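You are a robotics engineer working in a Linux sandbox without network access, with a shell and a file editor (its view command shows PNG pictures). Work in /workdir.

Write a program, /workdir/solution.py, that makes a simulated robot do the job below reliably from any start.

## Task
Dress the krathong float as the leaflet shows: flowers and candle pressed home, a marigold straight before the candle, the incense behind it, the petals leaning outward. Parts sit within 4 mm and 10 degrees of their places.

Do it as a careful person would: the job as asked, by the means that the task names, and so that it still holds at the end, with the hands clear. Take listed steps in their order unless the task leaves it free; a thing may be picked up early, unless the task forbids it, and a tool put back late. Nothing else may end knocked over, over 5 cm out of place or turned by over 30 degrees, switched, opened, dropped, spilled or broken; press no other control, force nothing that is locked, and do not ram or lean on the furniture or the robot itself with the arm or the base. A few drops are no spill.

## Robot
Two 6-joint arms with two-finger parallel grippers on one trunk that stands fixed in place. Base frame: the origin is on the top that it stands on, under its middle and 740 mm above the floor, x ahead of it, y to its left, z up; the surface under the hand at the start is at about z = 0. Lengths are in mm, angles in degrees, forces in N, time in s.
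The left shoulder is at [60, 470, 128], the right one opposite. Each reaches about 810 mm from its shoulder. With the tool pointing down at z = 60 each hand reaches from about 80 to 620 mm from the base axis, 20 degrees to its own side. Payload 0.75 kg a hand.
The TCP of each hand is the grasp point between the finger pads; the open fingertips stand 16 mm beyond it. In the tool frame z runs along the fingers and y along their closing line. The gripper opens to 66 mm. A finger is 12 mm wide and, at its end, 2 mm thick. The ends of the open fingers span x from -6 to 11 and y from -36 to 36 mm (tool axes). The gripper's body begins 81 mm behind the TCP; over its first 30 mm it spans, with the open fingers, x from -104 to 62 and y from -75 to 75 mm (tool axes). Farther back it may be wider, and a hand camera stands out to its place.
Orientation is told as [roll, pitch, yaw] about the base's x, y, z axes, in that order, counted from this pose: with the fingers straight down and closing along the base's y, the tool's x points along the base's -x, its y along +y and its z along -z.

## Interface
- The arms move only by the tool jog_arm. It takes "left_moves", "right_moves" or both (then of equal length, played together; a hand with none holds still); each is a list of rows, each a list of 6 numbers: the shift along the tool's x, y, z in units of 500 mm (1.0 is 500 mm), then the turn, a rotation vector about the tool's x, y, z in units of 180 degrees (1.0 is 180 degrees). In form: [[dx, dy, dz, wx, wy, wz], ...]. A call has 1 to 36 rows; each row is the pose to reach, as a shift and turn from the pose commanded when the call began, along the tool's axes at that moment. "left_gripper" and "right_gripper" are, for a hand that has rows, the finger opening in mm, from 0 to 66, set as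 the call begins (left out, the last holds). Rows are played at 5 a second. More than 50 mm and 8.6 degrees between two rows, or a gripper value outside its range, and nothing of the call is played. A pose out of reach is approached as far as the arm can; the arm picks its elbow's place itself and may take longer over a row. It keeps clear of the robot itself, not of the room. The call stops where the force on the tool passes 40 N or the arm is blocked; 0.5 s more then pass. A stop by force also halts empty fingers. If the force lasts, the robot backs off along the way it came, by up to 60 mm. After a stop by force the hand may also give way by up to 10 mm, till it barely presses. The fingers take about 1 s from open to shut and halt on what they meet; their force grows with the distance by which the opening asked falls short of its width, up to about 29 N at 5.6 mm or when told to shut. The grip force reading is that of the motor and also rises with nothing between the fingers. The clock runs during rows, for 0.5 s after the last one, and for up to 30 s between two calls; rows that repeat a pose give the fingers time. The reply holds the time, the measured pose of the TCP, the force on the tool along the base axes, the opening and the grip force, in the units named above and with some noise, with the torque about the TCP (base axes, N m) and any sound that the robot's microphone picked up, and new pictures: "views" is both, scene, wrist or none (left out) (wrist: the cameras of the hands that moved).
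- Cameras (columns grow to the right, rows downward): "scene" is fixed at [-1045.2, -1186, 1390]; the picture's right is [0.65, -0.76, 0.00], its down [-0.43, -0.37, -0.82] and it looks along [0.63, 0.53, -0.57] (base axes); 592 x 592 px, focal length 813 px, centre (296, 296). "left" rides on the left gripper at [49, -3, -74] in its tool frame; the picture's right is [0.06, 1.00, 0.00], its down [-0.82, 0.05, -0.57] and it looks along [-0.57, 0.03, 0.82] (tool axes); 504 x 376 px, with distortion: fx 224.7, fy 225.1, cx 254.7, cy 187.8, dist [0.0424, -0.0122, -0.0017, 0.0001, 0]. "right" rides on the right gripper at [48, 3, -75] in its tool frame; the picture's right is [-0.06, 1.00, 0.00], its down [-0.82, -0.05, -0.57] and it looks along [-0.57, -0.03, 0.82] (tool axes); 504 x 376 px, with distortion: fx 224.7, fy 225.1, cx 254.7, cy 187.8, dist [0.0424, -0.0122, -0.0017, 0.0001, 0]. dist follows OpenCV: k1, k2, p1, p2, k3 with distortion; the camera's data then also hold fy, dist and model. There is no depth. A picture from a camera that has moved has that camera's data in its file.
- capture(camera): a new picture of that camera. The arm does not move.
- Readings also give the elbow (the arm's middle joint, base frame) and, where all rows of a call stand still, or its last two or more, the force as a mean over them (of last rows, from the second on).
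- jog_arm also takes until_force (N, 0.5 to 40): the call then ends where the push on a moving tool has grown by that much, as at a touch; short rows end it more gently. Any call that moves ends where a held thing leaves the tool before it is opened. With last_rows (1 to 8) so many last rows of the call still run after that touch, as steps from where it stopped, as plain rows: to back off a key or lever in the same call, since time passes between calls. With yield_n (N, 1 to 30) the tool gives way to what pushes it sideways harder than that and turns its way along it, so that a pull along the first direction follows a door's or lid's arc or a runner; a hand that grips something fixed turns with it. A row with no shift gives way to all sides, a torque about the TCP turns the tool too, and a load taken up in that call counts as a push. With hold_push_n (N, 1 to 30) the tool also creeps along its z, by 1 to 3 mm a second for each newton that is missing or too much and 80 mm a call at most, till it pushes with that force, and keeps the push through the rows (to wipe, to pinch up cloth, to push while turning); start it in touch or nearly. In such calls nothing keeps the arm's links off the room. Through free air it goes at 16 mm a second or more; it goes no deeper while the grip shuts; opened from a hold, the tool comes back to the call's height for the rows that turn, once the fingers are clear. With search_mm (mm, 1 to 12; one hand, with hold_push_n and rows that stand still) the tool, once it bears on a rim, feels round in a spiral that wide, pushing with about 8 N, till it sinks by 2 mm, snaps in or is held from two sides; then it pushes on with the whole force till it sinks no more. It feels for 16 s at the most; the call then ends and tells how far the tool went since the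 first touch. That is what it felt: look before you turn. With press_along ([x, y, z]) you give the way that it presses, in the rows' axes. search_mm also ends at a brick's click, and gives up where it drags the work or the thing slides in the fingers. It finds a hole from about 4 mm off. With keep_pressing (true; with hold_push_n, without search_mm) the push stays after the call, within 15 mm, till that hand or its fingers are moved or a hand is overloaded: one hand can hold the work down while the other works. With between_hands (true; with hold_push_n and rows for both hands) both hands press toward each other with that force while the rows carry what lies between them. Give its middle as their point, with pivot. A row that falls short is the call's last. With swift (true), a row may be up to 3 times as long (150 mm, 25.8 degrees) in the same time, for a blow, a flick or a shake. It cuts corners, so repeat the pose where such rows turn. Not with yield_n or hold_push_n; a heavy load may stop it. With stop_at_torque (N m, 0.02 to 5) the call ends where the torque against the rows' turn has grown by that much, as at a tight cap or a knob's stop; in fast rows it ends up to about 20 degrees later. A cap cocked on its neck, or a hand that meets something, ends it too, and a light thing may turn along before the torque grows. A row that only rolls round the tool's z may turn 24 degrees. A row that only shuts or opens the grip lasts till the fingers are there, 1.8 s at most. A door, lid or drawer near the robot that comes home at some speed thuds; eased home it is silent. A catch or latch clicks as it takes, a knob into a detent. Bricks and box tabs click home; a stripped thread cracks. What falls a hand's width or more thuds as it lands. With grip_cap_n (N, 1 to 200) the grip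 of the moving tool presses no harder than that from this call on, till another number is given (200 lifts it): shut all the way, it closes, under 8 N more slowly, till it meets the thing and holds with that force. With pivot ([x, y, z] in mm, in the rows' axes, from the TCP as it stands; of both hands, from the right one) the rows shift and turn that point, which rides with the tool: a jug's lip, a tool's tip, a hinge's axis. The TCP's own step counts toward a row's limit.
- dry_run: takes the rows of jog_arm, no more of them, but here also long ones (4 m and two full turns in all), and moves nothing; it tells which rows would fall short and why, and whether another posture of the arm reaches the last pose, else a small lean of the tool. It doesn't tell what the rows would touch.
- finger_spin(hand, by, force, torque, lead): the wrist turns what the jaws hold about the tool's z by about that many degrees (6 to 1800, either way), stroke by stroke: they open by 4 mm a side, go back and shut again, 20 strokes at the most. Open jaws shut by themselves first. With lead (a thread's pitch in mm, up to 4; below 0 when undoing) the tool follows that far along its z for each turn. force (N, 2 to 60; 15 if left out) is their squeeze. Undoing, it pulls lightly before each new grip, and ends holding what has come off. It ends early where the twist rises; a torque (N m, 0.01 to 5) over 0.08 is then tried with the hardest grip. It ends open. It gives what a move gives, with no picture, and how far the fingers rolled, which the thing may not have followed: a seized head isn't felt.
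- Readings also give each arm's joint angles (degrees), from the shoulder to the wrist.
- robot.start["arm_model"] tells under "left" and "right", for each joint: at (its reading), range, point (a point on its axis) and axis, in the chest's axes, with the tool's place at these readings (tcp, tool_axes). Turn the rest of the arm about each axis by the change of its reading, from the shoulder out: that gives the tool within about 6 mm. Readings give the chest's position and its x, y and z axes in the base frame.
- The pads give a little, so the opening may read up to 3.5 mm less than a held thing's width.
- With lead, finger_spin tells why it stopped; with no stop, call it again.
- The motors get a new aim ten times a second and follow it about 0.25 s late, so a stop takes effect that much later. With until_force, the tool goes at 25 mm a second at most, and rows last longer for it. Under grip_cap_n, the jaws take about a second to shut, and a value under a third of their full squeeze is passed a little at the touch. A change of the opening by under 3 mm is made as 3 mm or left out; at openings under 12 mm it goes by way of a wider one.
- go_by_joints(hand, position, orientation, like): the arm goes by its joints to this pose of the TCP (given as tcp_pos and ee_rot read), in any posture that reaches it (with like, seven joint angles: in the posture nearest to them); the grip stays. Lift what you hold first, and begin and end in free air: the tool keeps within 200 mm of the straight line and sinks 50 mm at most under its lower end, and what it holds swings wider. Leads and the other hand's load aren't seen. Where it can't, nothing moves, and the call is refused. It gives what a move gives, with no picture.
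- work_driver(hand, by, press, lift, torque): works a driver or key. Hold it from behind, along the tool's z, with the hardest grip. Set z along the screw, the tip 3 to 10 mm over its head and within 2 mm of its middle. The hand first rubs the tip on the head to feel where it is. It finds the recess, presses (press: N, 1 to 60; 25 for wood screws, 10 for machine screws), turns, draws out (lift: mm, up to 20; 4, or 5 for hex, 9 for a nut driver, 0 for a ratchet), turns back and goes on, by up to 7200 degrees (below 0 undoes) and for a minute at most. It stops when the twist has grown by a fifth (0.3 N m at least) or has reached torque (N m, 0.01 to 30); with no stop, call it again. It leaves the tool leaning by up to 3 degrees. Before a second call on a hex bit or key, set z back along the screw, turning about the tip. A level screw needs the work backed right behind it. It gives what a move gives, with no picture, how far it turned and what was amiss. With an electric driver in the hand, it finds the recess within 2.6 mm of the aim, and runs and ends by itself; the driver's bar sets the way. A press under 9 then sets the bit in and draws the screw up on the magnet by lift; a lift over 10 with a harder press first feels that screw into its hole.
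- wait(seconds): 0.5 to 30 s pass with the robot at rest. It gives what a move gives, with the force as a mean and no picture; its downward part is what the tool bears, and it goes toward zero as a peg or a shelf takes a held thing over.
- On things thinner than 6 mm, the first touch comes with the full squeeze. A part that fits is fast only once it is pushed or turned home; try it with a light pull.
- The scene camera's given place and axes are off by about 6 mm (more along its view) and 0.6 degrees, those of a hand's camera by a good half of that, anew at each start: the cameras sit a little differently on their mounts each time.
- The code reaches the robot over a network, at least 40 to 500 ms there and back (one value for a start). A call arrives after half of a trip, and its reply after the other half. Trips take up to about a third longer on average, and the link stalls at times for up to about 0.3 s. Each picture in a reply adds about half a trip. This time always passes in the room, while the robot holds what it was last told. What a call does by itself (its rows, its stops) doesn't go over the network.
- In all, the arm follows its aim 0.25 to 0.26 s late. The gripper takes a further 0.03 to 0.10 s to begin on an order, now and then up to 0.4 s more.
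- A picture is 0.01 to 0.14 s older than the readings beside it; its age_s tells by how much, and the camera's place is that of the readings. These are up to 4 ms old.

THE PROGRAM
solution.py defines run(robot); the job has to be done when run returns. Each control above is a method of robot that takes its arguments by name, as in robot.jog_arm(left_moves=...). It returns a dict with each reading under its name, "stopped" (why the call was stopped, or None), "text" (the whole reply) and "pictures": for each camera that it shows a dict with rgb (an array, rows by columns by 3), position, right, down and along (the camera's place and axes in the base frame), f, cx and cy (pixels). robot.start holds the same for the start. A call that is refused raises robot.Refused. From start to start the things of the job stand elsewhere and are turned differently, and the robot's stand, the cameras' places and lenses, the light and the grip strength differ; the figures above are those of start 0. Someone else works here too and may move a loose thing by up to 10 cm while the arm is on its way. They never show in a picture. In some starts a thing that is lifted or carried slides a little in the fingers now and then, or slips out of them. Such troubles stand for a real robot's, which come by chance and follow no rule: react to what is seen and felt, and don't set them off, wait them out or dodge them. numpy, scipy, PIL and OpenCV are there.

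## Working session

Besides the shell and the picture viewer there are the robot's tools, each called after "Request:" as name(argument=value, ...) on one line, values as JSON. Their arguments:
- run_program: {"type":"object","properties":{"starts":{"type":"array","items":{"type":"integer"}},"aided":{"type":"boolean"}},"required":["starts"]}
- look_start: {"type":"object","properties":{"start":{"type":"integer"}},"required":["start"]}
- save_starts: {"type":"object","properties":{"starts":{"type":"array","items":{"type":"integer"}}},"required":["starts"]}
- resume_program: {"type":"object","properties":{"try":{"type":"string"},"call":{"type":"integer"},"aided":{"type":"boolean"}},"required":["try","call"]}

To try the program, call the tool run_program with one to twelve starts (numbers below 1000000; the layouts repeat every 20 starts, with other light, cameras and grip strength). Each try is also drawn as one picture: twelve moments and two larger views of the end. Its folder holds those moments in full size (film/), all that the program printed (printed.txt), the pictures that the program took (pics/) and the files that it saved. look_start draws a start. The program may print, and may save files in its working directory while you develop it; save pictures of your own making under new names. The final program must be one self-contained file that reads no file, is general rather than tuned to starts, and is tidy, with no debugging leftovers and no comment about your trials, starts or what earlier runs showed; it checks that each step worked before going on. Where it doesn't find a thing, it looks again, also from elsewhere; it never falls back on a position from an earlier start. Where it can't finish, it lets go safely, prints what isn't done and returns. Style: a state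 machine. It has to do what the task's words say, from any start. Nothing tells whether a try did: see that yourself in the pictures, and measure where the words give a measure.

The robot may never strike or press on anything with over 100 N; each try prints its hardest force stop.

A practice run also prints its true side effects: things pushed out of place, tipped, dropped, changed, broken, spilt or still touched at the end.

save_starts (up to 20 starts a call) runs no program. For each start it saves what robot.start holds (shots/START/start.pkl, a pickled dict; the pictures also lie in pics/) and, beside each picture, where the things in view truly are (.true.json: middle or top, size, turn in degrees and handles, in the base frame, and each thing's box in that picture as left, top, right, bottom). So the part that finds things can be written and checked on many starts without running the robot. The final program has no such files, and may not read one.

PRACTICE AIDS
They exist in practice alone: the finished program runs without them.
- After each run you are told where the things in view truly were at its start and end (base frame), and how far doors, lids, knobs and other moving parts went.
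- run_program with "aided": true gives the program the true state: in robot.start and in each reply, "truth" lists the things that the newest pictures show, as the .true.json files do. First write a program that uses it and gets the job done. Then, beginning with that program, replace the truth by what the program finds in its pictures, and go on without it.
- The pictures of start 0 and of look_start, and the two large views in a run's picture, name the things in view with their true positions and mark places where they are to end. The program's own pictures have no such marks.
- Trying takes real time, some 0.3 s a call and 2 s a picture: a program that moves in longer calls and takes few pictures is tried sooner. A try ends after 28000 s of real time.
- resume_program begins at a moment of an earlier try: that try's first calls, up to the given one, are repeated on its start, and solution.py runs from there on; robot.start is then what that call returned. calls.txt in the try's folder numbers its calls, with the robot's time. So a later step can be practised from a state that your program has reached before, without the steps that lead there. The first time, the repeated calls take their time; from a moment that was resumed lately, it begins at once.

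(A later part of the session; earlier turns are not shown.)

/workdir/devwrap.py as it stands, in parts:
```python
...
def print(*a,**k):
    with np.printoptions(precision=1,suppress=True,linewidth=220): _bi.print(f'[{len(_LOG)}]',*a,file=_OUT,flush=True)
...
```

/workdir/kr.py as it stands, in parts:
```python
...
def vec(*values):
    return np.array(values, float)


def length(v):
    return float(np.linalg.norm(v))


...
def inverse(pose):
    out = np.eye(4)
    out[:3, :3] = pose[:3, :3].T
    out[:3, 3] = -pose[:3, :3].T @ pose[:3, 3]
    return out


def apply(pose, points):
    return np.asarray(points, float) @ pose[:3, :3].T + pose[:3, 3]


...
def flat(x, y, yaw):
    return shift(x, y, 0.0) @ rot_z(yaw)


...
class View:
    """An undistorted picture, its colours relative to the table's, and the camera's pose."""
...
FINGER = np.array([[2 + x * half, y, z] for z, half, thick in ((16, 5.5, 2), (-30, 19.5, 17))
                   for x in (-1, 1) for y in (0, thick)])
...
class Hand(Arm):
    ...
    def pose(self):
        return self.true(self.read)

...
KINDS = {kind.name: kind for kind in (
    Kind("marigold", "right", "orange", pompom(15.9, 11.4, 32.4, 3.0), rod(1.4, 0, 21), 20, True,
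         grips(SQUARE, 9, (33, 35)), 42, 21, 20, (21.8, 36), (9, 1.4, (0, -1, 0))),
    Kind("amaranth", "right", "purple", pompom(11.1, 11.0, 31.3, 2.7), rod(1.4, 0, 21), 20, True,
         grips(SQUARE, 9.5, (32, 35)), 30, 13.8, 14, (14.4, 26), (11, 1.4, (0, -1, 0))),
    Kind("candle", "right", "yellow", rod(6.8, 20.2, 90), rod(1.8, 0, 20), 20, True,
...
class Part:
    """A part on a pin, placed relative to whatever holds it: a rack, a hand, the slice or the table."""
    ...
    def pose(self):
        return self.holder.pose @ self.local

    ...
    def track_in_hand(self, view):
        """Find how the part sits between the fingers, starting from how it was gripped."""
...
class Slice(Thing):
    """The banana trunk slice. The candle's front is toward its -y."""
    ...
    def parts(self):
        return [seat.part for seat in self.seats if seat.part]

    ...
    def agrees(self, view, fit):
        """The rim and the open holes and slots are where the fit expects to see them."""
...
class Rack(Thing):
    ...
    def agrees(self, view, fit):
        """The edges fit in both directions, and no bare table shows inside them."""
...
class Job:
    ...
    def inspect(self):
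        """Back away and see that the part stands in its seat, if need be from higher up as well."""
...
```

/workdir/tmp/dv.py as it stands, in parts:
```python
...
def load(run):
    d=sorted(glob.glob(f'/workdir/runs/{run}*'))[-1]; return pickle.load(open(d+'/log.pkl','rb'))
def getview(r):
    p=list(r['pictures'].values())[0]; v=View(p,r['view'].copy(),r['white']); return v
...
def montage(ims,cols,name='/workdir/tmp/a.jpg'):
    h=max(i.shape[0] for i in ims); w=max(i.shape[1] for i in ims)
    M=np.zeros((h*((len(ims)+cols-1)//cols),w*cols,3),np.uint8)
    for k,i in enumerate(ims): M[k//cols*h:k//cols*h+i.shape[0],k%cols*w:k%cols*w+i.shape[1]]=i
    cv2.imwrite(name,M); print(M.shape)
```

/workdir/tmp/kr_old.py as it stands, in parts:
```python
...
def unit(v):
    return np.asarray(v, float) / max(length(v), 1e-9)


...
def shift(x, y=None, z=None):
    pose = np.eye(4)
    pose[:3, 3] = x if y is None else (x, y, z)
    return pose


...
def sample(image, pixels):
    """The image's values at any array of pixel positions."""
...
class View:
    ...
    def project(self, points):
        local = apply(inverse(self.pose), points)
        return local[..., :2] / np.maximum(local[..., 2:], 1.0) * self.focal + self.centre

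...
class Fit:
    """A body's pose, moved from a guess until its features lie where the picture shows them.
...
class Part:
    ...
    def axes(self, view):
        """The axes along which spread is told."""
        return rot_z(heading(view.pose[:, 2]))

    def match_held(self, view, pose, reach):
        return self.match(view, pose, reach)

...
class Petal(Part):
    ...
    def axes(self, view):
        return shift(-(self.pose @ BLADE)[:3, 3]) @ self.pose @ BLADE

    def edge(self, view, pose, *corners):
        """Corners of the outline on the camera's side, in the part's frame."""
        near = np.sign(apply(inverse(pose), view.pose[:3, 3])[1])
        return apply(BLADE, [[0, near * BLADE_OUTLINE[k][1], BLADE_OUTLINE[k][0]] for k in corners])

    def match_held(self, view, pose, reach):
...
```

View /workdir/tmp/a.jpg

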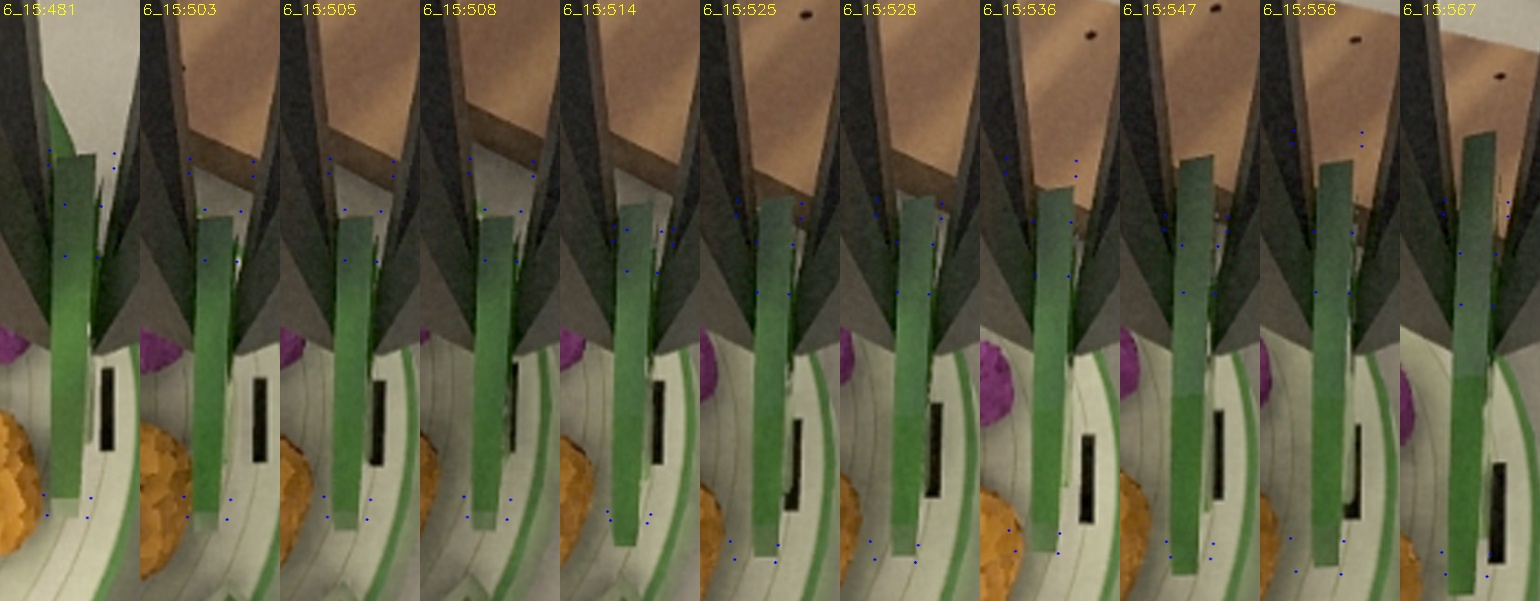

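```bash
cd /workdir/tmp; ls ../runs | tr '\n' ' '; cat > q2.py <<'E'
from dv import *
CEN={'petal':vec(7,0,42),'marigold':vec(0,0,22),'amaranth':vec(0,0,21),'incense':vec(0,0,70)}
for run in sys.argv[1:]:
    L=load(run); key=None; out=[]; new=False
    for i,r in enumerate(L):
        if r['tag'].startswith('grip<pick'): new=True; n=0
        if 'back_off' in r['tag']: new=False
        if new and 'part' in r and r['tag'].startswith('sight') and 'gripped' in r and r['part'][0] in CEN:
            T=r['truth']; s=[t for t in T if 'slice' in t['name']]
            if not s: continue
            S=flat(*s[0]['centre'][:2],s[0]['yaw']); k=r['part'][0]
            H=r['view']@inverse(r['mount']); G=S@inverse(r['things'][0])@H@r['gripped']
            P=[t for t in T if k in t['name']]
            if not P: continue
            t=min(P,key=lambda t:length(t['centre']-apply(G,CEN[k])))
            d=t['centre']-apply(G,CEN[k]); 
            if length(d)>25: continue
            Hs=S@inverse(r['things'][0])@H
            if n==0: out.append((k,i+1,[]))
            n+=1
            out[-1][2].append(np.r_[G[:3,:3].T@d,t['tilt'],np.degrees(np.arccos(G[2,2])),Hs[:3,:3].T@d])
    print(run,len(out))
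    for k,i,v in out:
        v=np.array(v)
        if np.abs(v[:,2]).max()>3.5 or (k=='petal' and np.abs(v[:,1]).max()>3): print('  ',k,i,' | '.join(' '.join(f'{x:.1f}' for x in w[:5]) for w in v),' tool',v[0,5:])
E
python q2.py $(cd ../runs; ls -d 027* 029* 034* 036*)
```

```text
002_start1 003_start1 004_start10 005_start10 006_start10 007_start10 008_start10 009_start10 010_start10 011_start1 011_start3 011_start6 011_start9 013_start19 014_start0 014_start30 015_start2 016_start2 017_start2 018_start2 018_start5 019_start2 020_start6 021_start1 021_start3 021_start5 021_start6 022_start5 022_start6 023_start14 024_start15 025_start19 026_start9 027_start1 027_start3 028_start11 028_start12 028_start2 028_start4 028_start7 028_start8 029_start12 029_start13 029_start16 029_start17 029_start18 029_start7 030_start0 030_start19 031_start0 032_start0 032_start19 033_start0 033_start19 034_start0 034_start10 034_start14 034_start15 034_start19 034_start9 035_start7 036_start0 036_start10 036_start14 036_start15 036_start18 036_start19 027_start1 14
   petal 405 -2.2 1.7 -4.4 1.0 0.6 | -1.6 2.0 -4.0 2.0 0.7 | -2.5 1.9 -4.6 2.0 1.2  tool [-1.8  1.3  4.8]
   petal 451 -1.8 1.2 0.6 1.0 0.3 | -1.4 3.0 0.6 2.0 0.3 | -0.8 2.1 1.3 1.0 0.5  tool [-1.2  1.9 -0.3]
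   petal 515 -1.9 3.2 -0.1 1.0 1.3 | -1.5 2.3 0.1 2.0 0.7 | -0.8 2.7 -0.3 3.0 1.9  tool [-3.2  1.9  0.5]
   petal 540 -2.9 0.9 -4.9 3.0 1.7 | -2.6 0.8 -4.5 1.0 0.4 | -2.0 0.6 -4.3 3.0 2.1  tool [ 0.8 -2.   5.3]
027_start3 15
   petal 407 -0.7 6.9 1.4 1.0 1.7 | -0.8 0.1 2.6 1.0 0.5 | 0.2 -0.3 2.6 1.0 1.4  tool [-6.8  1.  -1.5]
   petal 525 -0.7 2.0 4.2 1.0 1.1 | -0.1 0.9 3.2 1.0 0.0 | -1.5 0.2 3.3 1.0 1.5  tool [ 1.8 -1.5 -4.1]
029_start12 15
   petal 429 0.6 3.3 1.1 1.0 0.8 | -1.0 0.2 0.8 1.0 0.3 | -0.8 -0.3 0.8 1.0 0.5  tool [-3.3 -0.4 -1.2]
   petal 471 -3.0 4.3 1.6 1.0 1.0 | -0.7 1.0 1.3 1.0 0.6 | -0.7 1.1 1.3 2.0 1.7  tool [-4.2  3.3 -1.2]
029_start13 16
   petal 487 -2.7 0.5 -5.9 1.0 0.4 | -2.1 1.5 -5.9 1.0 0.3 | -2.4 1.2 -5.5 2.0 1.6  tool [ 0.5 -1.6  6.3]
029_start16 15
   incense 331 0.4 2.3 -3.8 2.0 1.1 | -0.2 2.9 -3.2 1.0 0.2 | 0.5 3.3 -2.6 1.0 1.4  tool [-0.2 -0.6  4.4]
   petal 376 -3.2 8.6 0.7 1.0 0.7 | 0.8 1.9 2.3 1.0 0.9 | 0.4 2.1 2.7 1.0 1.7  tool [ 8.6 -3.3 -0.2]
   petal 398 -3.2 2.6 -4.5 1.0 0.4 | -1.4 3.2 -4.0 2.0 2.5 | -2.1 3.4 -4.3 1.0 1.8  tool [-2.6  2.3  5. ]
   petal 430 6.0 6.3 -0.1 2.0 0.9 | 0.2 3.5 -0.1 1.0 0.7 | -0.9 3.9 0.0 2.0 1.4  tool [-6.3 -5.9 -1.1]
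   petal 454 3.4 3.6 3.1 2.0 1.0 | -0.6 0.1 2.6 1.0 0.5 | -1.0 -0.5 1.8 1.0 1.4  tool [ 3.6  2.8 -3.7]
   petal 475 6.2 14.3 3.9 1.0 0.9 | 0.6 1.5 4.1 2.0 1.1 | 0.6 1.6 3.4 3.0 1.8 | -0.1 1.7 3.0 5.0 3.6  tool [-15.   -5.3  -2.1]
   petal 501 6.7 -1.5 5.3 3.0 1.8 | 3.0 -1.6 4.9 2.0 0.2 | 0.1 -1.9 5.4 3.0 1.8  tool [-1.5  5.6 -6.5]
   petal 524 -3.7 13.0 0.7 3.0 1.3 | -2.3 8.3 0.6 4.0 2.2 | -2.4 5.4 0.3 5.0 3.6  tool [-13.    3.7  -0.3]
   petal 551 -1.5 3.0 2.8 3.0 1.4 | -4.2 5.1 1.2 5.0 5.1 | -3.5 5.9 0.4 6.0 5.0  tool [-3.   2.  -2.4]
029_start17 15
   petal 433 -3.0 1.8 0.4 2.0 0.7 | -0.2 3.3 0.8 2.0 0.7 | -1.0 2.3 0.4 2.0 0.6  tool [-1.8  3.   0.1]
029_start18 15
   petal 449 -0.7 -3.7 2.7 1.0 2.2 | -0.3 -1.5 2.3 1.0 0.3 | -0.6 -1.6 1.8 1.0 1.1  tool [ 3.8  1.1 -2.4]
   petal 471 -3.3 0.3 -5.9 4.0 1.5 | -2.2 0.2 -5.7 2.0 0.3 | -2.9 0.1 -6.0 4.0 1.8  tool [ 0.5 -2.2  6.4]
   petal 537 -2.0 -3.1 1.3 3.0 1.4 | -1.0 -2.3 1.0 1.0 0.7 | -0.4 -1.3 0.7 3.0 1.6  tool [ 3.2  2.2 -0.1]
029_start7 16
   petal 450 -0.3 3.2 1.9 1.0 1.1 | -0.0 0.1 0.8 1.0 0.2 | -0.5 -0.1 1.3 0.0 0.8  tool [ 3.2 -0.7 -1.8]
034_start0 15
   petal 513 -0.8 1.2 -5.2 5.0 1.3 | -1.2 0.7 -5.1 2.0 1.1 | -1.4 -0.6 -5.1 3.0 0.2  tool [1.3 0.2 5.2]
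   petal 555 0.6 -3.0 0.4 1.0 0.3 | -1.0 -2.9 0.2 2.0 0.8 | -0.6 -2.8 1.0 3.0 2.1  tool [-3.   0.6 -0.4]
034_start10 15
034_start14 15
034_start15 14
   petal 496 -2.0 -2.4 -4.7 2.0 1.7 | -1.3 -0.8 -4.5 2.0 0.3 | -1.0 -0.9 -4.1 1.0 0.9  tool [2.3 1.1 5. ]
034_start19 15
   marigold 83 0.6 0.8 5.2 1.0 1.6 | 0.8 0.7 1.7 1.0 0.3 | 0.6 0.7 1.2 2.0 1.9  tool [-2.5 -0.8 -4.5]
   marigold 137 -2.2 0.0 5.1 2.0 0.4 | -1.7 0.1 0.1 1.0 0.3 | -1.5 -0.3 -0.3 2.0 1.5  tool [-1.1  0.1 -5.4]
   incense 311 0.7 -2.6 3.5 1.0 1.4 | 1.7 0.6 1.6 0.0 0.4 | 1.4 -0.5 0.5 1.0 0.9  tool [ 0.7 -0.5 -4.3]
   petal 609 -3.7 -3.8 -5.1 2.0 0.3 | -2.5 -1.2 -5.4 2.0 1.7 | -2.3 -1.9 -4.9 3.0 1.4  tool [3.6 2.7 5.8]
034_start9 15
   petal 389 -1.6 -1.1 -3.2 1.0 0.8 | -1.0 0.4 -3.5 1.0 0.2 | -1.4 -0.1 -2.7 0.0 1.6  tool [1.  1.  3.4]
036_start0 15
   petal 493 -1.8 -1.1 -6.6 3.0 1.1 | -2.6 -1.0 -7.0 3.0 1.4 | -2.9 -2.3 -6.5 5.0 3.0  tool [-1.  -0.6  6.8]
   petal 516 -3.1 1.1 -2.6 3.0 0.8 | -1.8 -0.6 -3.9 1.0 2.2 | -1.2 0.4 -4.0 3.0 2.8  tool [ 1.1 -2.6  3.1]
   petal 587 -1.5 -1.0 3.1 0.0 1.1 | -0.8 -1.7 3.4 1.0 0.3 | -0.9 -1.8 3.5 2.0 2.2  tool [ 1.2  2.  -2.7]
036_start10 15
   amaranth 178 -1.7 2.5 -3.6 1.0 1.2 | 0.6 1.3 -0.0 0.0 0.2 | 0.0 0.7 -0.1 1.0 0.8  tool [ 4.2 -1.7  1.4]
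   petal 386 -3.9 0.1 -4.1 1.0 1.3 | -3.0 0.3 -4.8 2.0 0.4 | -2.5 0.3 -4.9 4.0 2.6  tool [ 0.1 -3.1  4.8]
   petal 483 -1.5 4.0 2.9 1.0 1.6 | -0.3 0.7 2.7 1.0 1.0 | -1.3 -0.1 2.0 2.0 2.3  tool [ 3.9 -2.  -2.6]
   petal 508 -3.6 1.2 -3.0 3.0 0.9 | -1.2 -0.1 -4.0 2.0 0.2 | -1.6 -0.5 -4.1 2.0 0.7  tool [ 1.2 -2.9  3.6]
036_start14 13
036_start15 14
   petal 503 -3.9 -1.7 -11.0 2.0 1.7 | -3.1 -0.2 -10.8 4.0 3.1 | -3.6 -0.6 -10.8 6.0 4.5  tool [ 1.3  1.8 11.6]
036_start18 15
036_start19 15
   marigold 60 -3.5 -2.0 4.2 2.0 0.1 | -0.7 -0.8 0.6 2.0 0.3 | 0.1 -0.7 -0.0 2.0 1.1  tool [-5.3  2.  -1.4]
   marigold 84 -2.8 -2.6 3.8 1.0 0.5 | -1.0 0.4 1.6 1.0 0.5 | -0.4 0.3 0.9 2.0 1.6  tool [-4.5  2.6 -1.5]
   marigold 133 -3.2 -1.0 4.8 1.0 0.2 | -1.4 -0.7 -0.1 1.0 0.2 | -1.5 0.1 -0.2 1.0 1.3  tool [-0.1 -0.9 -5.7]
   incense 313 0.3 -3.2 3.6 0.0 1.0 | 1.1 -0.5 2.0 0.0 0.4 | 0.9 0.1 1.6 1.0 0.9  tool [ 1.1  0.1 -4.7]
   incense 374 -1.3 -4.6 3.7 2.0 1.4 | -1.8 -1.3 1.7 2.0 1.6 | -2.4 -2.4 1.4 1.0 0.8 | -3.6 7.6 4.9 2.0 0.3 | 0.7 6.6 7.4 2.0 0.2 | 1.0 6.5 7.0 3.0 1.7  tool [ 2.2 -2.1 -5.3]
   petal 595 -0.3 -0.5 -6.1 2.0 1.0 | -1.6 -0.4 -5.6 2.0 0.6 | -1.0 -0.2 -5.2 3.0 1.9  tool [ 0.4 -0.8  6. ]
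```

```bash
cd /workdir/tmp; cat ih2.py; cat ../src/f_things.py
```

```text
from dv import *
import types, os
def steps2(view, pixel, along, before, beyond):
    steps = np.arange(-before - 2.5, beyond + 2.6, 0.5)
    band = pixel + steps[:, None, None] * along + np.arange(-2.5, 3)[:, None] * along[::-1] * vec(1, -1)
    colours = cv2.GaussianBlur(sample(view.rgb, band).mean(axis=1), (1, 7), 1.0)
    change = np.linalg.norm(colours[4:] - colours[:-4], axis=1)
    least = 0.1 * (np.linalg.norm(colours[2:-2], axis=1) + 0.15)
    return [(steps[k + 2],round(float(change[k]/least[k]),1)) for k in range(3, len(change) - 3) if change[k] > least[k] and change[k - 3:k + 4].argmax() == 3]
def views(runs):
  for d in sorted(sum([glob.glob(f'/workdir/runs/{r}*') for r in runs],[])):
    L=pickle.load(open(d+'/log.pkl','rb'))
    for i,r in enumerate(L):
        if 'part' in r and r['part'][0]=='petal' and r['tag'].startswith('sight') and r.get('gripped') is not None:
            v=getview(r); H=types.SimpleNamespace(pose=v.pose@inverse(r['mount']))
            p=Petal('petal',H,r['part'][1].copy()); p.gripped=r['gripped']
            yield os.path.basename(d).replace('start','')+f':{i+1}',v,p,r
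if __name__=='__main__':
  A=[]
  for name,v,p,r in views(['027','028','029','033','034']):
    frame = shift(p.holder.pose[:3, 3]) @ p.axes(v)
    pose = Fit(v, p.pose, lambda pose, reach: p.match_held(v, pose, reach), p.spread, (14, 6, 3), frame).pose
    points = p.edge(v, pose, 0, 2, 6); points[2, 1] *= -1
    base, widest, apex = v.project(apply(pose, points)); down = unit(widest - apex)
    A.append((name,steps2(v,apex,-down,28,45),steps2(v,widest,down,26,26)))
  pickle.dump(A,open('marks.pkl','wb'))
# ---------------------------------------------------------------- the slice and the racks

SLICE_RADIUS, SLICE_TOP, RACK_TOP = 89.0, 36.0, 26.0
HEAD_WEIGHT, RIM_WEIGHT, SLOT_WEIGHT, HOLE_WEIGHT = 0.02, 0.15, 0.4, 10.0
GRID_STEP, GRID_CORNER, GRID_SIZE = 3.0, vec(-30.0, -620.0), (230, 420)


def plan_view(views, score, height):
    """The views' scores laid out on a level plane, as seen from above."""
    cells = np.stack(np.meshgrid(*map(np.arange, GRID_SIZE), indexing="ij"), -1) * GRID_STEP + GRID_CORNER
    points = np.dstack([cells, np.full(GRID_SIZE, height)])
    total, seen = np.zeros(GRID_SIZE, np.float32), np.zeros(GRID_SIZE, np.float32)
    for view in views:
        pixels = view.project(points).astype(np.float32)
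        steep = (view.pose[2, 3] - height) / np.linalg.norm(points - view.pose[:3, 3], axis=2)
        weight = view.shows(pixels) * ramp(steep, 0.3, 0.8) * cv2.remap(1 - view.mask("black"), pixels, None, 1)
        total += weight * cv2.remap(score(view), pixels, None, 1)
        seen += weight
    return total / np.maximum(seen, 0.5)


class Thing:
    """Something loose that stands flat on the table."""

    pose, neighbours = None, ()
    margins, least = (8, 26), 0.15      # the band round it that should not have its colours, and the score to beat

    def covers(self, point):
        return self.pose is not None and self.distance(apply(inverse(self.pose), point)) < 0

    def candidates(self, views, count=3):
        """The poses at which the thing's footprint best covers its colours."""
        chart = plan_view(views, self.score, self.top)
        cells = (np.stack(np.mgrid[-55:56, -55:56], -1) * GRID_STEP).reshape(-1, 2)
        scores = []
        for yaw in self.yaws:
            gap = self.distance(apply(rot_z(-yaw), np.c_[cells, np.zeros(len(cells))])).reshape(111, 111)
            stamp = (gap < -2) - 0.7 * ((gap > self.margins[0]) & (gap < self.margins[1]))
            scores.append(cv2.filter2D(chart, -1, stamp / (gap < -2).sum(), borderType=cv2.BORDER_CONSTANT))
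        best, yaws = np.max(scores, axis=0), np.argmax(scores, axis=0)
        for _ in range(count):
            cell = np.unravel_index(best.argmax(), best.shape)
            if best[cell] > self.least:
                yield flat(*(GRID_CORNER + GRID_STEP * vec(*cell)), self.yaws[yaws[cell]])
            cv2.circle(best, (int(cell[1]), int(cell[0])), 12, -9.0, -1)

    def fit(self, hand, view, guess, slack, reaches, match=None):
        spread = vec(slack, slack, view.doubt[0], view.doubt[1], view.doubt[1], slack / 2)
        return Fit(view, guess, lambda pose, reach: (match or self.match)(view, pose, reach), spread, reaches,
                   shift(hand.true(view.read)[:3, 3]))

    def track(self, hand, view):
        """Find the thing in a new view, where it was or wherever it has been moved to."""
        if self.pose is not None:
            for slack, reaches in ((3.0, (6, 3, 2)), (8.0, (20, 10, 4, 2))):
                if self.accept(hand, view, self.fit(hand, view, self.pose, slack, reaches)):
                    return True
        for guess in self.candidates([view]):
            if self.accept(hand, view, self.fit(hand, view, self.refine(hand, view, guess), 10.0, (12, 6, 3, 2))):
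                return True
        return False

    def refine(self, hand, view, guess):
        return guess

    def accept(self, hand, view, fit):
        if not self.agrees(view, fit) or any(other.covers(fit.pose[:3, 3]) for other in self.neighbours):
            return False
        self.pose = hand.level(view, fit.pose)
        note(self.name, self.pose[:2, 3], round(heading(self.pose[:, 0]), 1), 'trim', hand.trim[2:5], 'n', fit.count, 'doubt', fit.doubt.round(2).tolist())
        return True


class Seat:
    """A hole or slot in the slice; its x points outward, and it takes one kind of part."""

    def __init__(self, kind, pose):
        self.kind, self.pose, self.part = kind, raised(pose, SLICE_TOP), None
        self.doubtful = False       # whether its part was left without proof that it is home
        mouth = box(1.7, 10.55, 0, 0)[[0, 2, 6, 4]] if kind == "petal" else ring(2.32, 0)
        self.mouth, self.home = apply(self.pose, mouth), self.pose @ shift(0, 0, -KINDS[kind].depth)


class Slice(Thing):
    """The banana trunk slice. The candle's front is toward its -y."""

    name, top, yaws = "slice", SLICE_TOP, [0.0]
    handles = ring(77, SLICE_TOP, 8)        # where fingertips may press on it to draw it
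    surface = np.vstack([ring(radius, SLICE_TOP, int(0.8 * radius)) for radius in np.arange(9.0, 90.0, 8.0)]
                        + [ring(SLICE_RADIUS, height, 60) for height in (12, 24)])

    def __init__(self):
        self.seats = [Seat(("marigold", "amaranth")[k % 2], rot_z(45 * k) @ shift(53, 0, 0)) for k in range(8)]
        self.seats += [Seat("candle", shift(0, -13, 0))]
        self.seats += [Seat("incense", shift(x, y, 0)) for x, y in ((18, 12), (0, 19), (-18, 12))]
        self.seats += [Seat("petal", rot_z(22.5 + 45 * k) @ shift(79, 0, 0)) for k in range(8)]

    def distance(self, points):
        return np.linalg.norm(points[..., :2], axis=-1) - SLICE_RADIUS

    def score(self, view):
        cream = view.mask("cream")
        return cream - 0.6 * view.mask("cloth") * (1 - cream) - view.mask("wood")

    def parts(self):
        return [seat.part for seat in self.seats if seat.part]

    def free(self, view, pose):
        """A mask of what shows past the hand and the parts that stand in the slice."""
        return view.free_of([apply(pose @ part.local, part.kind.body) for part in self.parts()])

    def rim(self, view, pose, free):
        points, normals = silhouette(view, apply(pose, ring(SLICE_RADIUS - 2.5, SLICE_TOP, 90)), 5)
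        shown = view.in_sight(points, free)
        return points[shown], normals[shown]

    def slot_edges(self, view, pose, free):
        edges = [np.hstack(silhouette(view, apply(pose, seat.mouth), 2.0)) for seat in self.seats
                 if seat.kind == "petal" and not seat.part and view.shows(view.project(apply(pose, seat.mouth))).any()]
        edges = np.vstack(edges + [np.zeros((0, 5))])
        edges = edges[view.in_sight(edges[:, :3], free)]
        return edges[:, :3], -edges[:, 3:]

    def match_rim(self, view, pose, reach):
        return weighted(trace_shade(view, *self.rim(view, pose, self.free(view, pose)), reach, (-9, -0.08)), RIM_WEIGHT)

    def match_holes(self, view, pose, reach):
        points, pixels, spots = [], [], view.spots()
        for seat in self.seats if len(spots) else []:
            mouth = view.project(apply(pose, seat.mouth))
            if seat.part or seat.kind == "petal" or not view.shows(mouth).all():
                continue
            middle, area = (pose @ seat.pose)[:3, 3], cv2.contourArea(mouth.astype(np.float32))
            misses = np.linalg.norm(spots[:, :2] - view.project(middle), axis=1)
            misses[np.abs(spots[:, 2] - area) > 0.3 * area + 5] = np.inf
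            if misses.min() < reach:
                points.append(middle)
                pixels.append(spots[misses.argmin(), :2])
        return pin_down(np.reshape(points, (-1, 3)), np.reshape(pixels, (-1, 2)), HOLE_WEIGHT)

    def match(self, view, pose, reach):
        slots = trace_shade(view, *self.slot_edges(view, pose, self.free(view, pose)), reach, (-0.3, 0.3))
        heads = [weighted(part.match(view, pose @ part.local, max(reach, 4)), HEAD_WEIGHT)
                 for part in self.parts() if part.kind.snaps]
        return np.vstack([self.match_holes(view, pose, reach), self.match_rim(view, pose, reach),
                          weighted(slots, SLOT_WEIGHT)] + heads)

    def refine(self, hand, view, guess):
        """Centre a rough pose by the rim, then turn it until holes and parts are where they show."""
        guess = self.fit(hand, view, guess, 15.0, (25, 12, 6, 3), self.match_rim).pose
        spots = view.spots()[:, :2]
        holes = np.array([seat.pose[:3, 3] for seat in self.seats if not seat.part]).reshape(-1, 3)
        heads = [(part.kind.colour, apply(part.local, part.kind.body.mean(axis=0))) for part in self.parts()]
        scale = view.focal / length(guess[:3, 3] - view.pose[:3, 3])

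        def merit(pose):
            gaps = np.linalg.norm(view.project(apply(pose, holes))[:, None] - spots, axis=2) / scale
            as_before = self.pose is not None and length(difference(pose, self.pose)[3:]) < 20
            return (np.exp(-(gaps.min(axis=1, initial=99) / 4) ** 2).sum() + 0.4 * as_before
                    + 0.5 * sum(view.share(colour, apply(pose, head)) for colour, head in heads))
        return max((guess @ rot_z(yaw) for yaw in range(0, 360, 2)), key=merit)

    def gapes(self, view, seat):
        """Whether a seat shows as a dark mark with bare slice all round it."""
        mouth, middle = apply(self.pose, seat.mouth), (self.pose @ seat.pose)[:3, 3]
        around = apply(self.pose @ seat.pose, ring(5.5, 0) * vec(1, 2.7 if seat.kind == "petal" else 1, 1))
        inside = np.median(sample(view.bright, view.project(0.7 * middle + 0.3 * mouth)))
        note('gape', float(inside), float(view.share("pale", around).mean()))
        return inside < 0.3 and view.share("pale", around).mean() > 0.55

    def agrees(self, view, fit):
        """The rim and the open holes and slots are where the fit expects to see them."""
        heads, rim, slots, holes = (((fit.rows[:, 7] == weight) & (np.abs(fit.misses) < 1.3)).sum()
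                                    for weight in (HEAD_WEIGHT, RIM_WEIGHT, SLOT_WEIGHT, HOLE_WEIGHT))
        free = self.free(view, fit.pose)
        points, normals = self.rim(view, fit.pose, free)
        bare = (sample(view.mask("pale"), view.project(points) - 3 * normals) > 0.5).sum()
        middles = apply(fit.pose, [seat.pose[:3, 3] for seat in self.seats])
        wanted = view.in_sight(middles, cv2.erode(free, np.ones((5, 5), np.uint8))) & [not s.part for s in self.seats]
        around = sample(cv2.dilate(view.bright, np.ones((11, 11), np.uint8)), view.project(middles))
        faintest = 0.72 + 0.18 * ramp(np.linalg.norm(middles - view.pose[:3, 3], axis=1), 150, 260)
        dark = sample(cv2.erode(view.bright, np.ones((5, 5), np.uint8)), view.project(middles)) < faintest * around
        note('agree', heads, rim, bare, slots, holes // 2, wanted.sum(), (wanted & ~dark).sum())
        return (rim >= 0.45 * bare and heads / 2 + rim + slots + 5 * holes >= 30
                and (wanted & ~dark).sum() <= wanted.sum() // 6)


class Rack(Thing):
    """A wooden block with parts standing in it."""

    top, yaws = RACK_TOP, np.arange(-90.0, 90.0, 6.0)
    handles, shifted = np.array([[x, 0, RACK_TOP] for x in (-50, 0, 50)]), False

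    def __init__(self, name, half, places):
        self.name, self.half = name, vec(*half)
        self.surface = np.array([[x, y, RACK_TOP] for x in np.linspace(-half[0], half[0], half[0] // 5 + 1)
                                 for y in np.linspace(-half[1], half[1], half[1] // 5 + 1)])
        self.parts = [(Petal if kind == "petal" else Part)(kind, self, raised(place, RACK_TOP - KINDS[kind].depth))
                      for kind, place in places]

    def distance(self, points):
        return (np.abs(points[..., :2]) - self.half).max(axis=-1)

    def score(self, view):
        own = {part.kind.colour for part in self.parts}
        return view.mask("wood") - view.mask("cloth") + sum(view.mask(colour) * (1 if colour in own else -2)
                                                            for colour in ("orange", "purple", "green"))

    def outline(self, view, pose):
        points, normals = silhouette(view, apply(pose, box(*self.half, 0, RACK_TOP)))
        straight = (np.abs(apply(inverse(pose), points)[:, :2]) - self.half).min(axis=1) < -6
        return points[straight], normals[straight]

    def match(self, view, pose, reach):
        edges = weighted(trace(view, *self.outline(view, pose), "wood", reach, "cloth"), 0.5)
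        return np.vstack([edges] + [part.match(view, pose @ part.local, reach) for part in self.parts
                                    if part.holder is self and self.pose is not None and reach < 25])

    def refine(self, hand, view, guess):
        """Fit a rough pose by the edges and take the way round in which the parts show best."""
        guess = self.fit(hand, view, guess, 15.0, (25, 12, 6, 3)).pose
        return max((guess, guess @ rot_z(180)), key=lambda pose: self.parts_shown(view, pose))

    def parts_shown(self, view, pose):
        return sum(view.share(part.kind.colour, apply(pose @ part.local, part.kind.body)).mean()
                   for part in self.parts if part.holder is self and part.kind.name != "incense")

    def rise(self, view, point):
        """How far this point of the rack is surely off the table."""
        fit = Fit(view, self.pose, lambda pose, reach: self.match(view, pose, reach), vec(3, 3, 10, 4, 4, 2),
                  (20, 10, 4, 2), shift(point))
        note('rise', fit.change, fit.doubt, fit.count)
        return fit.change[2] - 2 * fit.doubt[2]

    def agrees(self, view, fit):
        """The edges fit in both directions, and no bare table shows inside them."""
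        points, normals = self.outline(view, fit.pose)
        bare = (sample(view.mask("cloth"), view.project(points) - 4 * normals) > 0.5).sum()
        misses = np.abs(fit.misses[fit.rows[:, 7] == 0.5])
        count = (misses < 1.5).sum()
        note('agree', count, len(misses), bare, fit.count, len(fit.misses))
        return count >= 15 and bare <= 0.1 * count and count > 0.7 * len(misses)


class Level(Thing):
    """A height at which a petal may lie flat. It also holds loose parts, in the base frame."""

    pose, yaws, margins, least = np.eye(4), np.arange(0.0, 360.0, 10.0), (3, 8), 0.8

    def __init__(self, height):
        self.top = height + 2.6

    def distance(self, points):
        half = np.interp(points[..., 0] + 25, *np.transpose(((-18, 10), (-0.1, 10)) + BLADE_OUTLINE))
        return np.maximum(np.abs(points[..., 1]) - half, np.abs(points[..., 0]) - 42.5)

    def score(self, view):
        return view.mask("green")

    def petal_at(self, place):
        return raised(place, self.top) @ shift(-25, 0, 0) @ rot_y(90) @ inverse(BLADE)


def make_racks():
    flowers = [(kind, shift(x, y, 0)) for kind, y in (("marigold", 27.5), ("amaranth", -27.5))
               for x in (-82.5, -27.5, 27.5, 82.5)]
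    sticks = [("incense" if x > -75 else "candle", shift(x, 0, 0)) for x in (-75, -25, 25, 75)]
    petals = [("petal", flat(x + 1, y, 180) @ rot_y(3)) for x in (-87, -29, 29, 87) for y in (-45, 45)]
    return (Rack("flower rack", (105, 50), flowers), Rack("stick rack", (100, 30), sticks),
            Rack("petal rack", (105, 75), petals))
```

```bash
cd /workdir/tmp; cat > hs_cache.py <<'E'
# cache of held-part sights: true centre in the tool frame
from dv import *
import types,os
CEN={'petal':vec(7,0,42),'marigold':vec(0,0,22),'amaranth':vec(0,0,21),'incense':vec(0,0,70)}
os.makedirs('hs',exist_ok=True)
for run in sys.argv[1:]:
    if os.path.exists(f'hs/{run}.pkl'): continue
    L=pickle.load(open(f'/workdir/runs/{run}/log.pkl','rb')); out=[]; grp=0; bump=False; first=None
    for i,r in enumerate(L):
        if r['tag'].startswith('grip<pick') or r['tag'].startswith('grip<take_over'): grp=i+1; bump=False; first=None; handed='take_over' in r['tag']
        if 'back_off' in r['tag'] and 'sight' not in r['tag']: bump=True
        if 'part' in r and r['tag'].startswith('sight') and r.get('gripped') is not None and r['part'][0] in CEN:
            T=r['truth']; s=[t for t in T if 'slice' in t['name']]; k=r['part'][0]
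            v=getview(r); H=v.pose@inverse(r['mount']); v.doubt=r['doubt']; v.read=H
            sl=Slice(); sl.pose=r['things'][0]
            for seat,f in zip(sl.seats,r['filled']):
                if f: seat.part=Part(seat.kind,sl,seat.home)
            v.cover=[apply(H,(FINGER+vec(0,r['width']/2,0))*vec(1,side,1)) for side in(-1,1)]+[apply(H@r['part'][1],b) for b in(KINDS[k].body,KINDS[k].stem)]
            hand=types.SimpleNamespace(true=lambda x:x)
            fit=sl.fit(hand,v,sl.pose,3.,(6,3,2))
            if not sl.agrees(v,fit): fit=sl.fit(hand,v,sl.pose,8.,(20,10,4,2))
            c=None; tilt=None
            P=[t for t in T if k in t['name']]
            if s and P and sl.agrees(v,fit):
                S=flat(*s[0]['centre'][:2],s[0]['yaw']); M=inverse(H)@fit.pose@inverse(S)
                t=min(P,key=lambda t:length(apply(M,t['centre'])-apply(r['gripped'],CEN[k])))
                c=apply(M,t['centre']); tilt=t['tilt']
            out.append(dict(n=i+1,grp=grp,bump=bump,handed=handed,kind=k,pic=list(r['pictures'].values())[0],view=r['view'],white=r['white'],mount=r['mount'],gripped=r['gripped'],local=r['part'][1],c=c,tilt=tilt,tag=r['tag']))
            bump=False
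    pickle.dump(out,open(f'hs/{run}.pkl','wb')); print(run,len(out),sum(o['c'] is not None for o in out))
E
time python hs_cache.py $(cd ../runs; ls -d 027* 029* 034* 036*); df -h /workdir | tail -1; nproc
```

```text
027_start1 66 65
027_start3 70 70
029_start12 60 60
029_start13 69 69
029_start16 68 68
029_start17 64 64
029_start18 57 57
029_start7 86 86
034_start0 65 65
034_start10 59 59
034_start14 87 87
034_start15 75 75
034_start19 66 63
034_start9 66 66
036_start0 72 72
036_start10 65 65
036_start14 54 54
036_start15 92 92
036_start18 57 57
036_start19 71 70
/dev/vda        252G  8.0G   74G  10% /
2
real	1m39.864s
user	1m39.026s
sys	0m2.118s
```

```bash
cd /workdir/tmp; cp ../kr.py kr_old.py; python - <<'E'
from ed import *
import ed,inspect
print(inspect.getsource(ed))
E
cat > hs_eval.py <<'E'
from dv import *
import types,importlib
CEN={'petal':vec(7,0,42),'marigold':vec(0,0,22),'amaranth':vec(0,0,21),'incense':vec(0,0,70)}
def evaluate(variants,kinds,runs=None):
    res=[]
    for f in sorted(glob.glob('hs/*.pkl')):
        if runs and not any(r in f for r in runs): continue
        S=pickle.load(open(f,'rb')); parts={}; grp=None
        for s in S:
            if s['kind'] not in kinds: continue
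            v=View(s['pic'],s['view'].copy(),s['white']); H=types.SimpleNamespace(pose=v.pose@inverse(s['mount']))
            if s['grp']!=grp:
                grp=s['grp']; nb=0; parts={}
                for name,(M,fn) in variants.items():
                    p=(M.Petal if s['kind']=='petal' else M.Part)(s['kind'],H,s['gripped'].copy()); p.gripped=s['gripped'].copy(); parts[name]=p
                    if s['handed']: p.spread=p.spread+vec(0.2,2.5,2.5,0,0.2,0.4)
            nb+=s['bump']; row=dict(name=f[3:-4].replace('start','')+f":{s['n']}",grp=grp,nb=nb,kind=s['kind'],tilt=s['tilt'],e={})
            for name,(M,fn) in variants.items():
                p=parts[name]; p.holder=H
                ok=fn(p,v,s)
                if s['c'] is not None:
                    row['e'][name]=np.r_[p.local[:3,:3].T@(s['c']-apply(p.local,CEN[s['kind']])),np.degrees(np.arccos(p.pose[2,2])),ok]
            if row['e']: res.append(row)
    return res
def summary(res,names):
    for sel,title in ((lambda r:r['nb']==0,'fresh'),(lambda r:r['nb']>0,'bumped')):
        R=[r for r in res if sel(r)]
        for n in names:
            E=np.array([r['e'][n] for r in R]); d=E[:,:3]-np.median(E[:,:3],0); t=E[:,3]-np.array([r['tilt'] for r in R])
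            with np.printoptions(precision=2): print(title,n,len(E),'med',np.median(E[:,:3],0),'y',np.percentile(abs(d[:,1]),[50,90,97,100]),'z',np.percentile(abs(d[:,2]),[50,90,97,100]),'tilt',np.percentile(abs(t),[50,90,97,100]))
def old(p,v,s):
    if s['bump']: p.gripped=p.local
    return p.track_in_hand(v)
E
```

```text
def sub(f,a,b):
    f='/workdir/src/'+f; s=open(f).read(); assert s.count(a)==1,(f,a,s.count(a)); open(f,'w').write(s.replace(a,b))
def between(f,a,b,new):
    f='/workdir/src/'+f; s=open(f).read(); i=s.index(a); j=s.index(b,i) if b else len(s); open(f,'w').write(s[:i]+new+s[j:])
```

```bash
cd /workdir/tmp; cat > hs1.py <<'E'
from hs_eval import *
import kr_old
def make(sp,bsp,slides=(0,6,12),tolls=(0,2.5,5),again=False):
    def fn(self,view,s):
        if s['bump']: self.gripped=self.local; self.bumped=True
        spread=self.spread-type(self).spread+vec(*(bsp if getattr(self,'bumped',0) else sp))
        hand=self.holder; frame=shift(hand.pose[:3,3])@self.axes(view)
        fit=Fit(view,self.pose,lambda pose,reach:self.match_held(view,pose,reach),spread,(14,6,3),frame)
        for rep in range(1+again):
            ends=self.ends(view,fit.pose)
            if ends is not None:
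                def match(pose,reach): return np.vstack([self.match_held(view,pose,reach),np.c_[apply(pose,ends[:,:3]),ends[:,3:]]])
                fits=[Fit(view,hand.pose@shift(0,0,sl)@self.gripped,match,spread,(20,6,3),frame) for sl in slides]
                k=np.argmin([((f.change/spread)**2).sum()+t for f,t in zip(fits,tolls)]); fit=fits[k]
        self.local=inverse(hand.pose)@fit.pose
        return ends is not None
    return fn
V={'old':(kr_old,old),
 'a':(kr_old,make((.4,1.2,1.6,1.5,.8,.6),(.4,1,1.5,5,.8,.6))),
 'b':(kr_old,make((.4,1.2,1.6,1.5,.8,.6),(.4,1,1.5,5,.8,.6),again=True)),
 'c':(kr_old,make((.4,1.2,2,1.0,.8,.6),(.4,1,1.5,5,.8,.6),tolls=(0,1.5,3))),
}
res=evaluate(V,['petal']); pickle.dump(res,open('hsres.pkl','wb')); summary(res,V)
E
time python hs1.py
```

```text
fresh old 465 med [-0.81  0.15  0.69] y [0.52 1.17 1.54 4.8 ] z [0.57 1.79 2.76 6.82] tilt [0.76 1.74 2.11 4.93]
fresh a 465 med [-0.8   0.12  0.78] y [0.51 1.16 1.57 4.77] z [0.48 1.49 2.97 9.41] tilt [0.75 1.64 1.93 4.19]
fresh b 465 med [-0.8   0.12  0.76] y [0.51 1.17 1.56 4.77] z [ 0.47  1.5   2.97 10.79] tilt [0.75 1.64 1.93 4.19]
fresh c 465 med [-0.79  0.11  0.81] y [0.51 1.16 1.56 4.66] z [0.51 1.45 2.73 9.63] tilt [0.72 1.63 1.92 3.86]
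bumped old 102 med [-1.09  0.47 -0.76] y [0.89 3.44 4.07 6.88] z [1.84 3.16 5.17 7.96] tilt [ 2.24  5.36 33.   78.37]
bumped a 102 med [-0.63 -0.19  1.12] y [0.76 3.26 5.44 5.94] z [ 1.25 14.79 17.58 19.11] tilt [ 1.26  5.83 31.79 78.23]
bumped b 102 med [-0.63 -0.17  1.14] y [0.73 3.28 5.44 5.9 ] z [ 1.27 14.82 17.79 19.35] tilt [ 1.27  5.83 32.61 78.39]
bumped c 102 med [-0.63 -0.17  1.13] y [0.71 3.94 5.4  5.86] z [ 1.26 16.26 18.57 19.5 ] tilt [ 1.22  5.85 32.25 78.34]
real	0m29.348s
user	0m29.619s
sys	0m0.442s
```

```bash
cd /workdir/tmp; cat > hs2.py <<'E'
from dv import *
res=pickle.load(open('hsres.pkl','rb')); names=sys.argv[1:]
for r in res:
    if any(abs(r['e'][n][2]-.7)>2.6 or abs(r['e'][n][1])>2.5 for n in names): print(r['name'],r['grp'],r['nb'],'tilt',r['tilt'],*[r['e'][n][1:] for n in names])
E
python hs2.py old a
```

```text
027_1:410 402 0 tilt 2 [ 1.  -1.6  0.9  1. ] [ 1.2 -2.2  1.   1. ]
029_16:376 372 0 tilt 1 [ 4.5 -1.9  1.6  1. ] [ 4.6 -1.7  1.7  1. ]
029_16:398 394 0 tilt 1 [ 1.1 -2.   3.   1. ] [ 1.1 -2.   2.7  1. ]
029_16:403 394 0 tilt 1 [ 1.4 -1.8  1.2  1. ] [ 1.4 -1.9  1.1  1. ]
029_16:430 427 0 tilt 2 [ 2.6 -0.9  0.3  1. ] [ 2.4 -0.4  0.7  1. ]
029_16:432 427 0 tilt 1 [ 0.7 -2.1  0.2  1. ] [ 0.6 -1.6  0.5  1. ]
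029_16:503 498 0 tilt 2 [0.9 3.5 0.1 1. ] [1.  3.8 0.2 1. ]
029_16:506 498 0 tilt 3 [0.8 3.9 1.7 1. ] [0.9 4.2 1.9 1. ]
029_16:524 521 0 tilt 3 [5.  0.1 2.2 1. ] [4.9 0.8 1.7 1. ]
029_16:556 548 0 tilt 6 [ 1.5 -2.   2.1  1. ] [1.8 0.6 2.4 1. ]
034_0:442 437 0 tilt 2 [ 0.4 -1.9  1.7  1. ] [ 0.1 -0.4  1.6  1. ]
034_0:451 437 1 tilt 1 [ 1.4 -2.1  1.1  1. ] [0.9 0.7 0.9 1. ]
034_0:454 437 1 tilt 0 [ 0.1 -1.9  1.1  1. ] [-0.3  0.3  1.3  1. ]
034_0:513 510 0 tilt 5 [ 0.3 -1.6  2.1  1. ] [ 0.1 -3.1  0.8  1. ]
034_0:515 510 0 tilt 2 [ 0.2 -1.8  0.5  1. ] [ 0.  -3.1  1.6  1. ]
034_0:518 510 0 tilt 3 [-0.1 -1.9  0.8  1. ] [-0.2 -3.2  0.5  1. ]
034_14:606 544 6 tilt 1 [-1.3 -2.   4.9  1. ] [-0.6 -0.9  3.6  1. ]
034_15:418 376 3 tilt 7 [-3.3  1.  11.6  1. ] [-3.1  1.6 12.2  1. ]
034_15:424 376 4 tilt 12 [-3.6  1.4 17.4  1. ] [-3.4  2.  18.1  1. ]
034_15:427 376 4 tilt 13 [-3.4  2.4 19.5  1. ] [-3.3  2.5 19.6  1. ]
034_15:434 376 5 tilt 14 [-3.1  3.2 21.2  1. ] [-3.1  3.1 21.1  1. ]
034_15:437 376 5 tilt 13 [-2.8  3.5 21.   1. ] [-2.8  3.3 20.8  1. ]
034_15:443 376 6 tilt 7 [-3.5  2.2 13.4  1. ] [-3.7  1.4 12.4  1. ]
036_0:493 490 0 tilt 3 [-0.9 -2.8  1.8  1. ] [-0.6 -0.5  1.   1. ]
036_0:495 490 0 tilt 3 [-0.3 -3.5  0.1  1. ] [ 0.  -1.2  1.7  1. ]
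036_0:498 490 0 tilt 5 [-1.1 -3.   1.7  1. ] [-0.8 -0.7  3.3  1. ]
036_0:516 513 0 tilt 3 [-0.4 -3.6  1.6  1. ] [-0.4 -3.4  0.8  1. ]
036_0:518 513 0 tilt 1 [-1.2 -5.1  0.4  1. ] [-1.  -4.4  0.8  1. ]
036_0:521 513 0 tilt 3 [ 0.1 -3.2  1.8  1. ] [ 0.1 -3.5  2.4  1. ]
036_10:510 504 0 tilt 2 [ 0.6 -1.4  0.2  1. ] [ 0.5 -2.3  0.6  1. ]
036_10:513 504 0 tilt 2 [ 0.4 -1.7  0.9  1. ] [ 0.3 -2.4  0.7  1. ]
036_15:503 500 0 tilt 2 [ 0.4 -5.9  3.   1. ] [-0.3  0.1  2.   1. ]
036_15:505 500 0 tilt 4 [ 0.6 -6.1  0.6  1. ] [ 1.2 -8.6  2.4  1. ]
036_15:508 500 0 tilt 6 [ 0.3 -6.1  1.1  1. ] [-0.3  0.4  5.2  1. ]
036_15:514 500 1 tilt 9 [ 4.5 -6.1  7.3  1. ] [-0.   0.1  8.1  1. ]
036_15:517 500 1 tilt 8 [ 0.8 -5.9  3.7  1. ] [-0.2  0.4  7.7  1. ]
036_15:525 500 2 tilt 6 [ 1.4 -5.9  1.8  1. ] [-0.8 -0.5  5.3  1. ]
036_15:528 500 2 tilt 6 [ 1.2 -5.9  2.6  1. ] [-0.9 -0.4  6.1  1. ]
036_15:536 500 3 tilt 5 [ 1.2 -2.1  2.3  1. ] [0.1 1.8 5.3 1. ]
036_15:538 500 3 tilt 6 [ 1.4 -3.6  4.5  1. ] [-0.   1.9  6.7  1. ]
036_15:541 500 3 tilt 7 [ 0.2 -2.8  4.2  1. ] [-0.9  1.5  7.8  1. ]
036_15:547 500 4 tilt 12 [ 2.5 -2.9  9.3  1. ] [-2.  15.5  9.2  1. ]
036_15:550 500 4 tilt 12 [ 2.  -2.1  9.7  1. ] [-2.4 16.   9.4  1. ]
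036_15:556 500 5 tilt 4 [ 1.3 -2.   1.7  1. ] [-3.  14.3  2.4  1. ]
036_15:559 500 5 tilt 5 [ 1.5 -2.1  3.   1. ] [-2.7 14.9  3.3  1. ]
036_15:565 500 6 tilt 15 [ 2.5 -3.2 10.9  1. ] [-2.8 15.9  9.6  1. ]
036_15:567 500 6 tilt 9 [ 2.4 -3.   4.7  1. ] [-2.8 15.9  3.3  1. ]
036_15:570 500 6 tilt 10 [ 2.  -3.4  5.6  1. ] [-3.2 15.5  4.2  1. ]
036_15:577 500 7 tilt 8 [ 2.4 -3.4  4.   1. ] [-2.8 14.7  2.7  1. ]
036_15:580 500 7 tilt 9 [ 2.1 -3.1  4.9  1. ] [-3.1 15.   3.7  1. ]
036_15:587 500 8 tilt 6 [ 1.6 -3.   2.7  1. ] [-3.3 13.   2.7  1. ]
036_15:589 500 8 tilt 7 [ 1.9 -2.8  4.2  1. ] [-3.  13.2  4.1  1. ]
036_15:596 500 9 tilt 7 [ 2.5 -3.   2.9  1. ] [-3.4 14.   5.4  1. ]
036_15:598 500 9 tilt 9 [ 2.5 -3.7  5.6  1. ] [-3.3 13.1  8.1  1. ]
036_15:601 500 9 tilt 10 [ 2.5 -3.8  6.5  1. ] [-3.2 13.   8.9  1. ]
036_15:607 500 10 tilt 8 [ 2.3 -3.6  5.1  1. ] [-4.8 18.3  7.3  1. ]
036_15:610 500 10 tilt 10 [ 1.8 -3.9  6.8  1. ] [-5.2 18.3  8.7  1. ]
036_15:616 500 11 tilt 8 [ 1.7 -3.   5.1  1. ] [-5.2 18.1  7.4  1. ]
036_15:619 500 11 tilt 9 [ 1.3 -3.3  6.2  1. ] [-5.6 17.8  8.3  1. ]
036_15:625 500 12 tilt 15 [ 2.  -3.8 10.6  1. ] [-6.1 19.9 11.   1. ]
036_15:627 500 12 tilt 9 [ 2.1 -3.5  6.2  1. ] [-5.9 20.2  6.1  1. ]
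036_15:630 500 12 tilt 10 [ 2.  -4.3  8.6  1. ] [-6.1 19.6  8.4  1. ]
036_15:637 500 13 tilt 8 [ 4.1 -5.6 12.6  1. ] [-4.3 18.7 11.9  1. ]
036_15:640 500 13 tilt 9 [ 6.  -8.7 19.8  1. ] [-3.4 17.4 17.8  1. ]
036_15:647 500 14 tilt 7 [ 7.  -7.3 30.8  1. ] [-1.7 13.3 28.9  1. ]
036_15:650 500 14 tilt 11 [ 7.4 -1.3 44.3  1. ] [ 1.4  9.  43.1  1. ]
036_15:656 500 15 tilt 14 [ 3.9  0.2 66.1  1. ] [ 3.7  3.9 65.1  1. ]
036_15:658 500 15 tilt 13 [-2.3 -2.1 81.5  1. ] [ 0.7 -0.5 80.8  1. ]
036_19:431 425 0 tilt 2 [2.2 5.7 0.3 1. ] [2.2 5.7 0.3 1. ]
036_19:433 425 0 tilt 2 [1.7 6.5 0.5 1. ] [1.7 6.3 0.4 1. ]
036_19:436 425 0 tilt 3 [2.4 5.1 1.4 1. ] [2.4 5.2 1.5 1. ]
```

```bash
cd /workdir/tmp; cat > hs3.py <<'E'
from hs_eval import *
import kr_old
ims=[]; D=[]
def fn(p,v,s):
    old(p,v,s)
    pts=p.edge(v,p.pose,0,2,4,6); pts[3,1]*=-1
    px=v.project(apply(p.pose,pts)); down=unit(px[1]-px[3])
    t=np.arange(-25,175,.25); across=down[::-1]*vec(1,-1)
    band=px[3]+t[:,None,None]*down+np.arange(-10,10.1,.25)[:,None]*across
    D.append(dict(n=s['n'],grp=s['grp'],rgb=sample(v.rgb,band)[::2,::2].copy(),t=(px-px[3])@down,white=s['white']))
    return 1
res=evaluate({'old':(kr_old,fn)},['petal'])
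pickle.dump(D,open('strips.pkl','wb')); print(len(D),len(res))
E
python hs3.py; cat > hs4.py <<'E'
from dv import *
D=pickle.load(open('strips.pkl','rb'))
ims=[]
for d in D[int(sys.argv[1])::int(sys.argv[2])][:38]:
    im=(255*np.clip(d['rgb']*.75,0,1)**.75).astype(np.uint8)[...,::-1]; im=cv2.resize(im,None,fx=1,fy=2.2,interpolation=cv2.INTER_LINEAR)
    for t in d['t']: y=int((t+25)*4.4); im[y:y+1,:7]=(0,0,255)
    ims.append(im)
montage(ims,38)
E
python hs4.py 2 15
```

```text
568 567
(880, 1558, 3)
```

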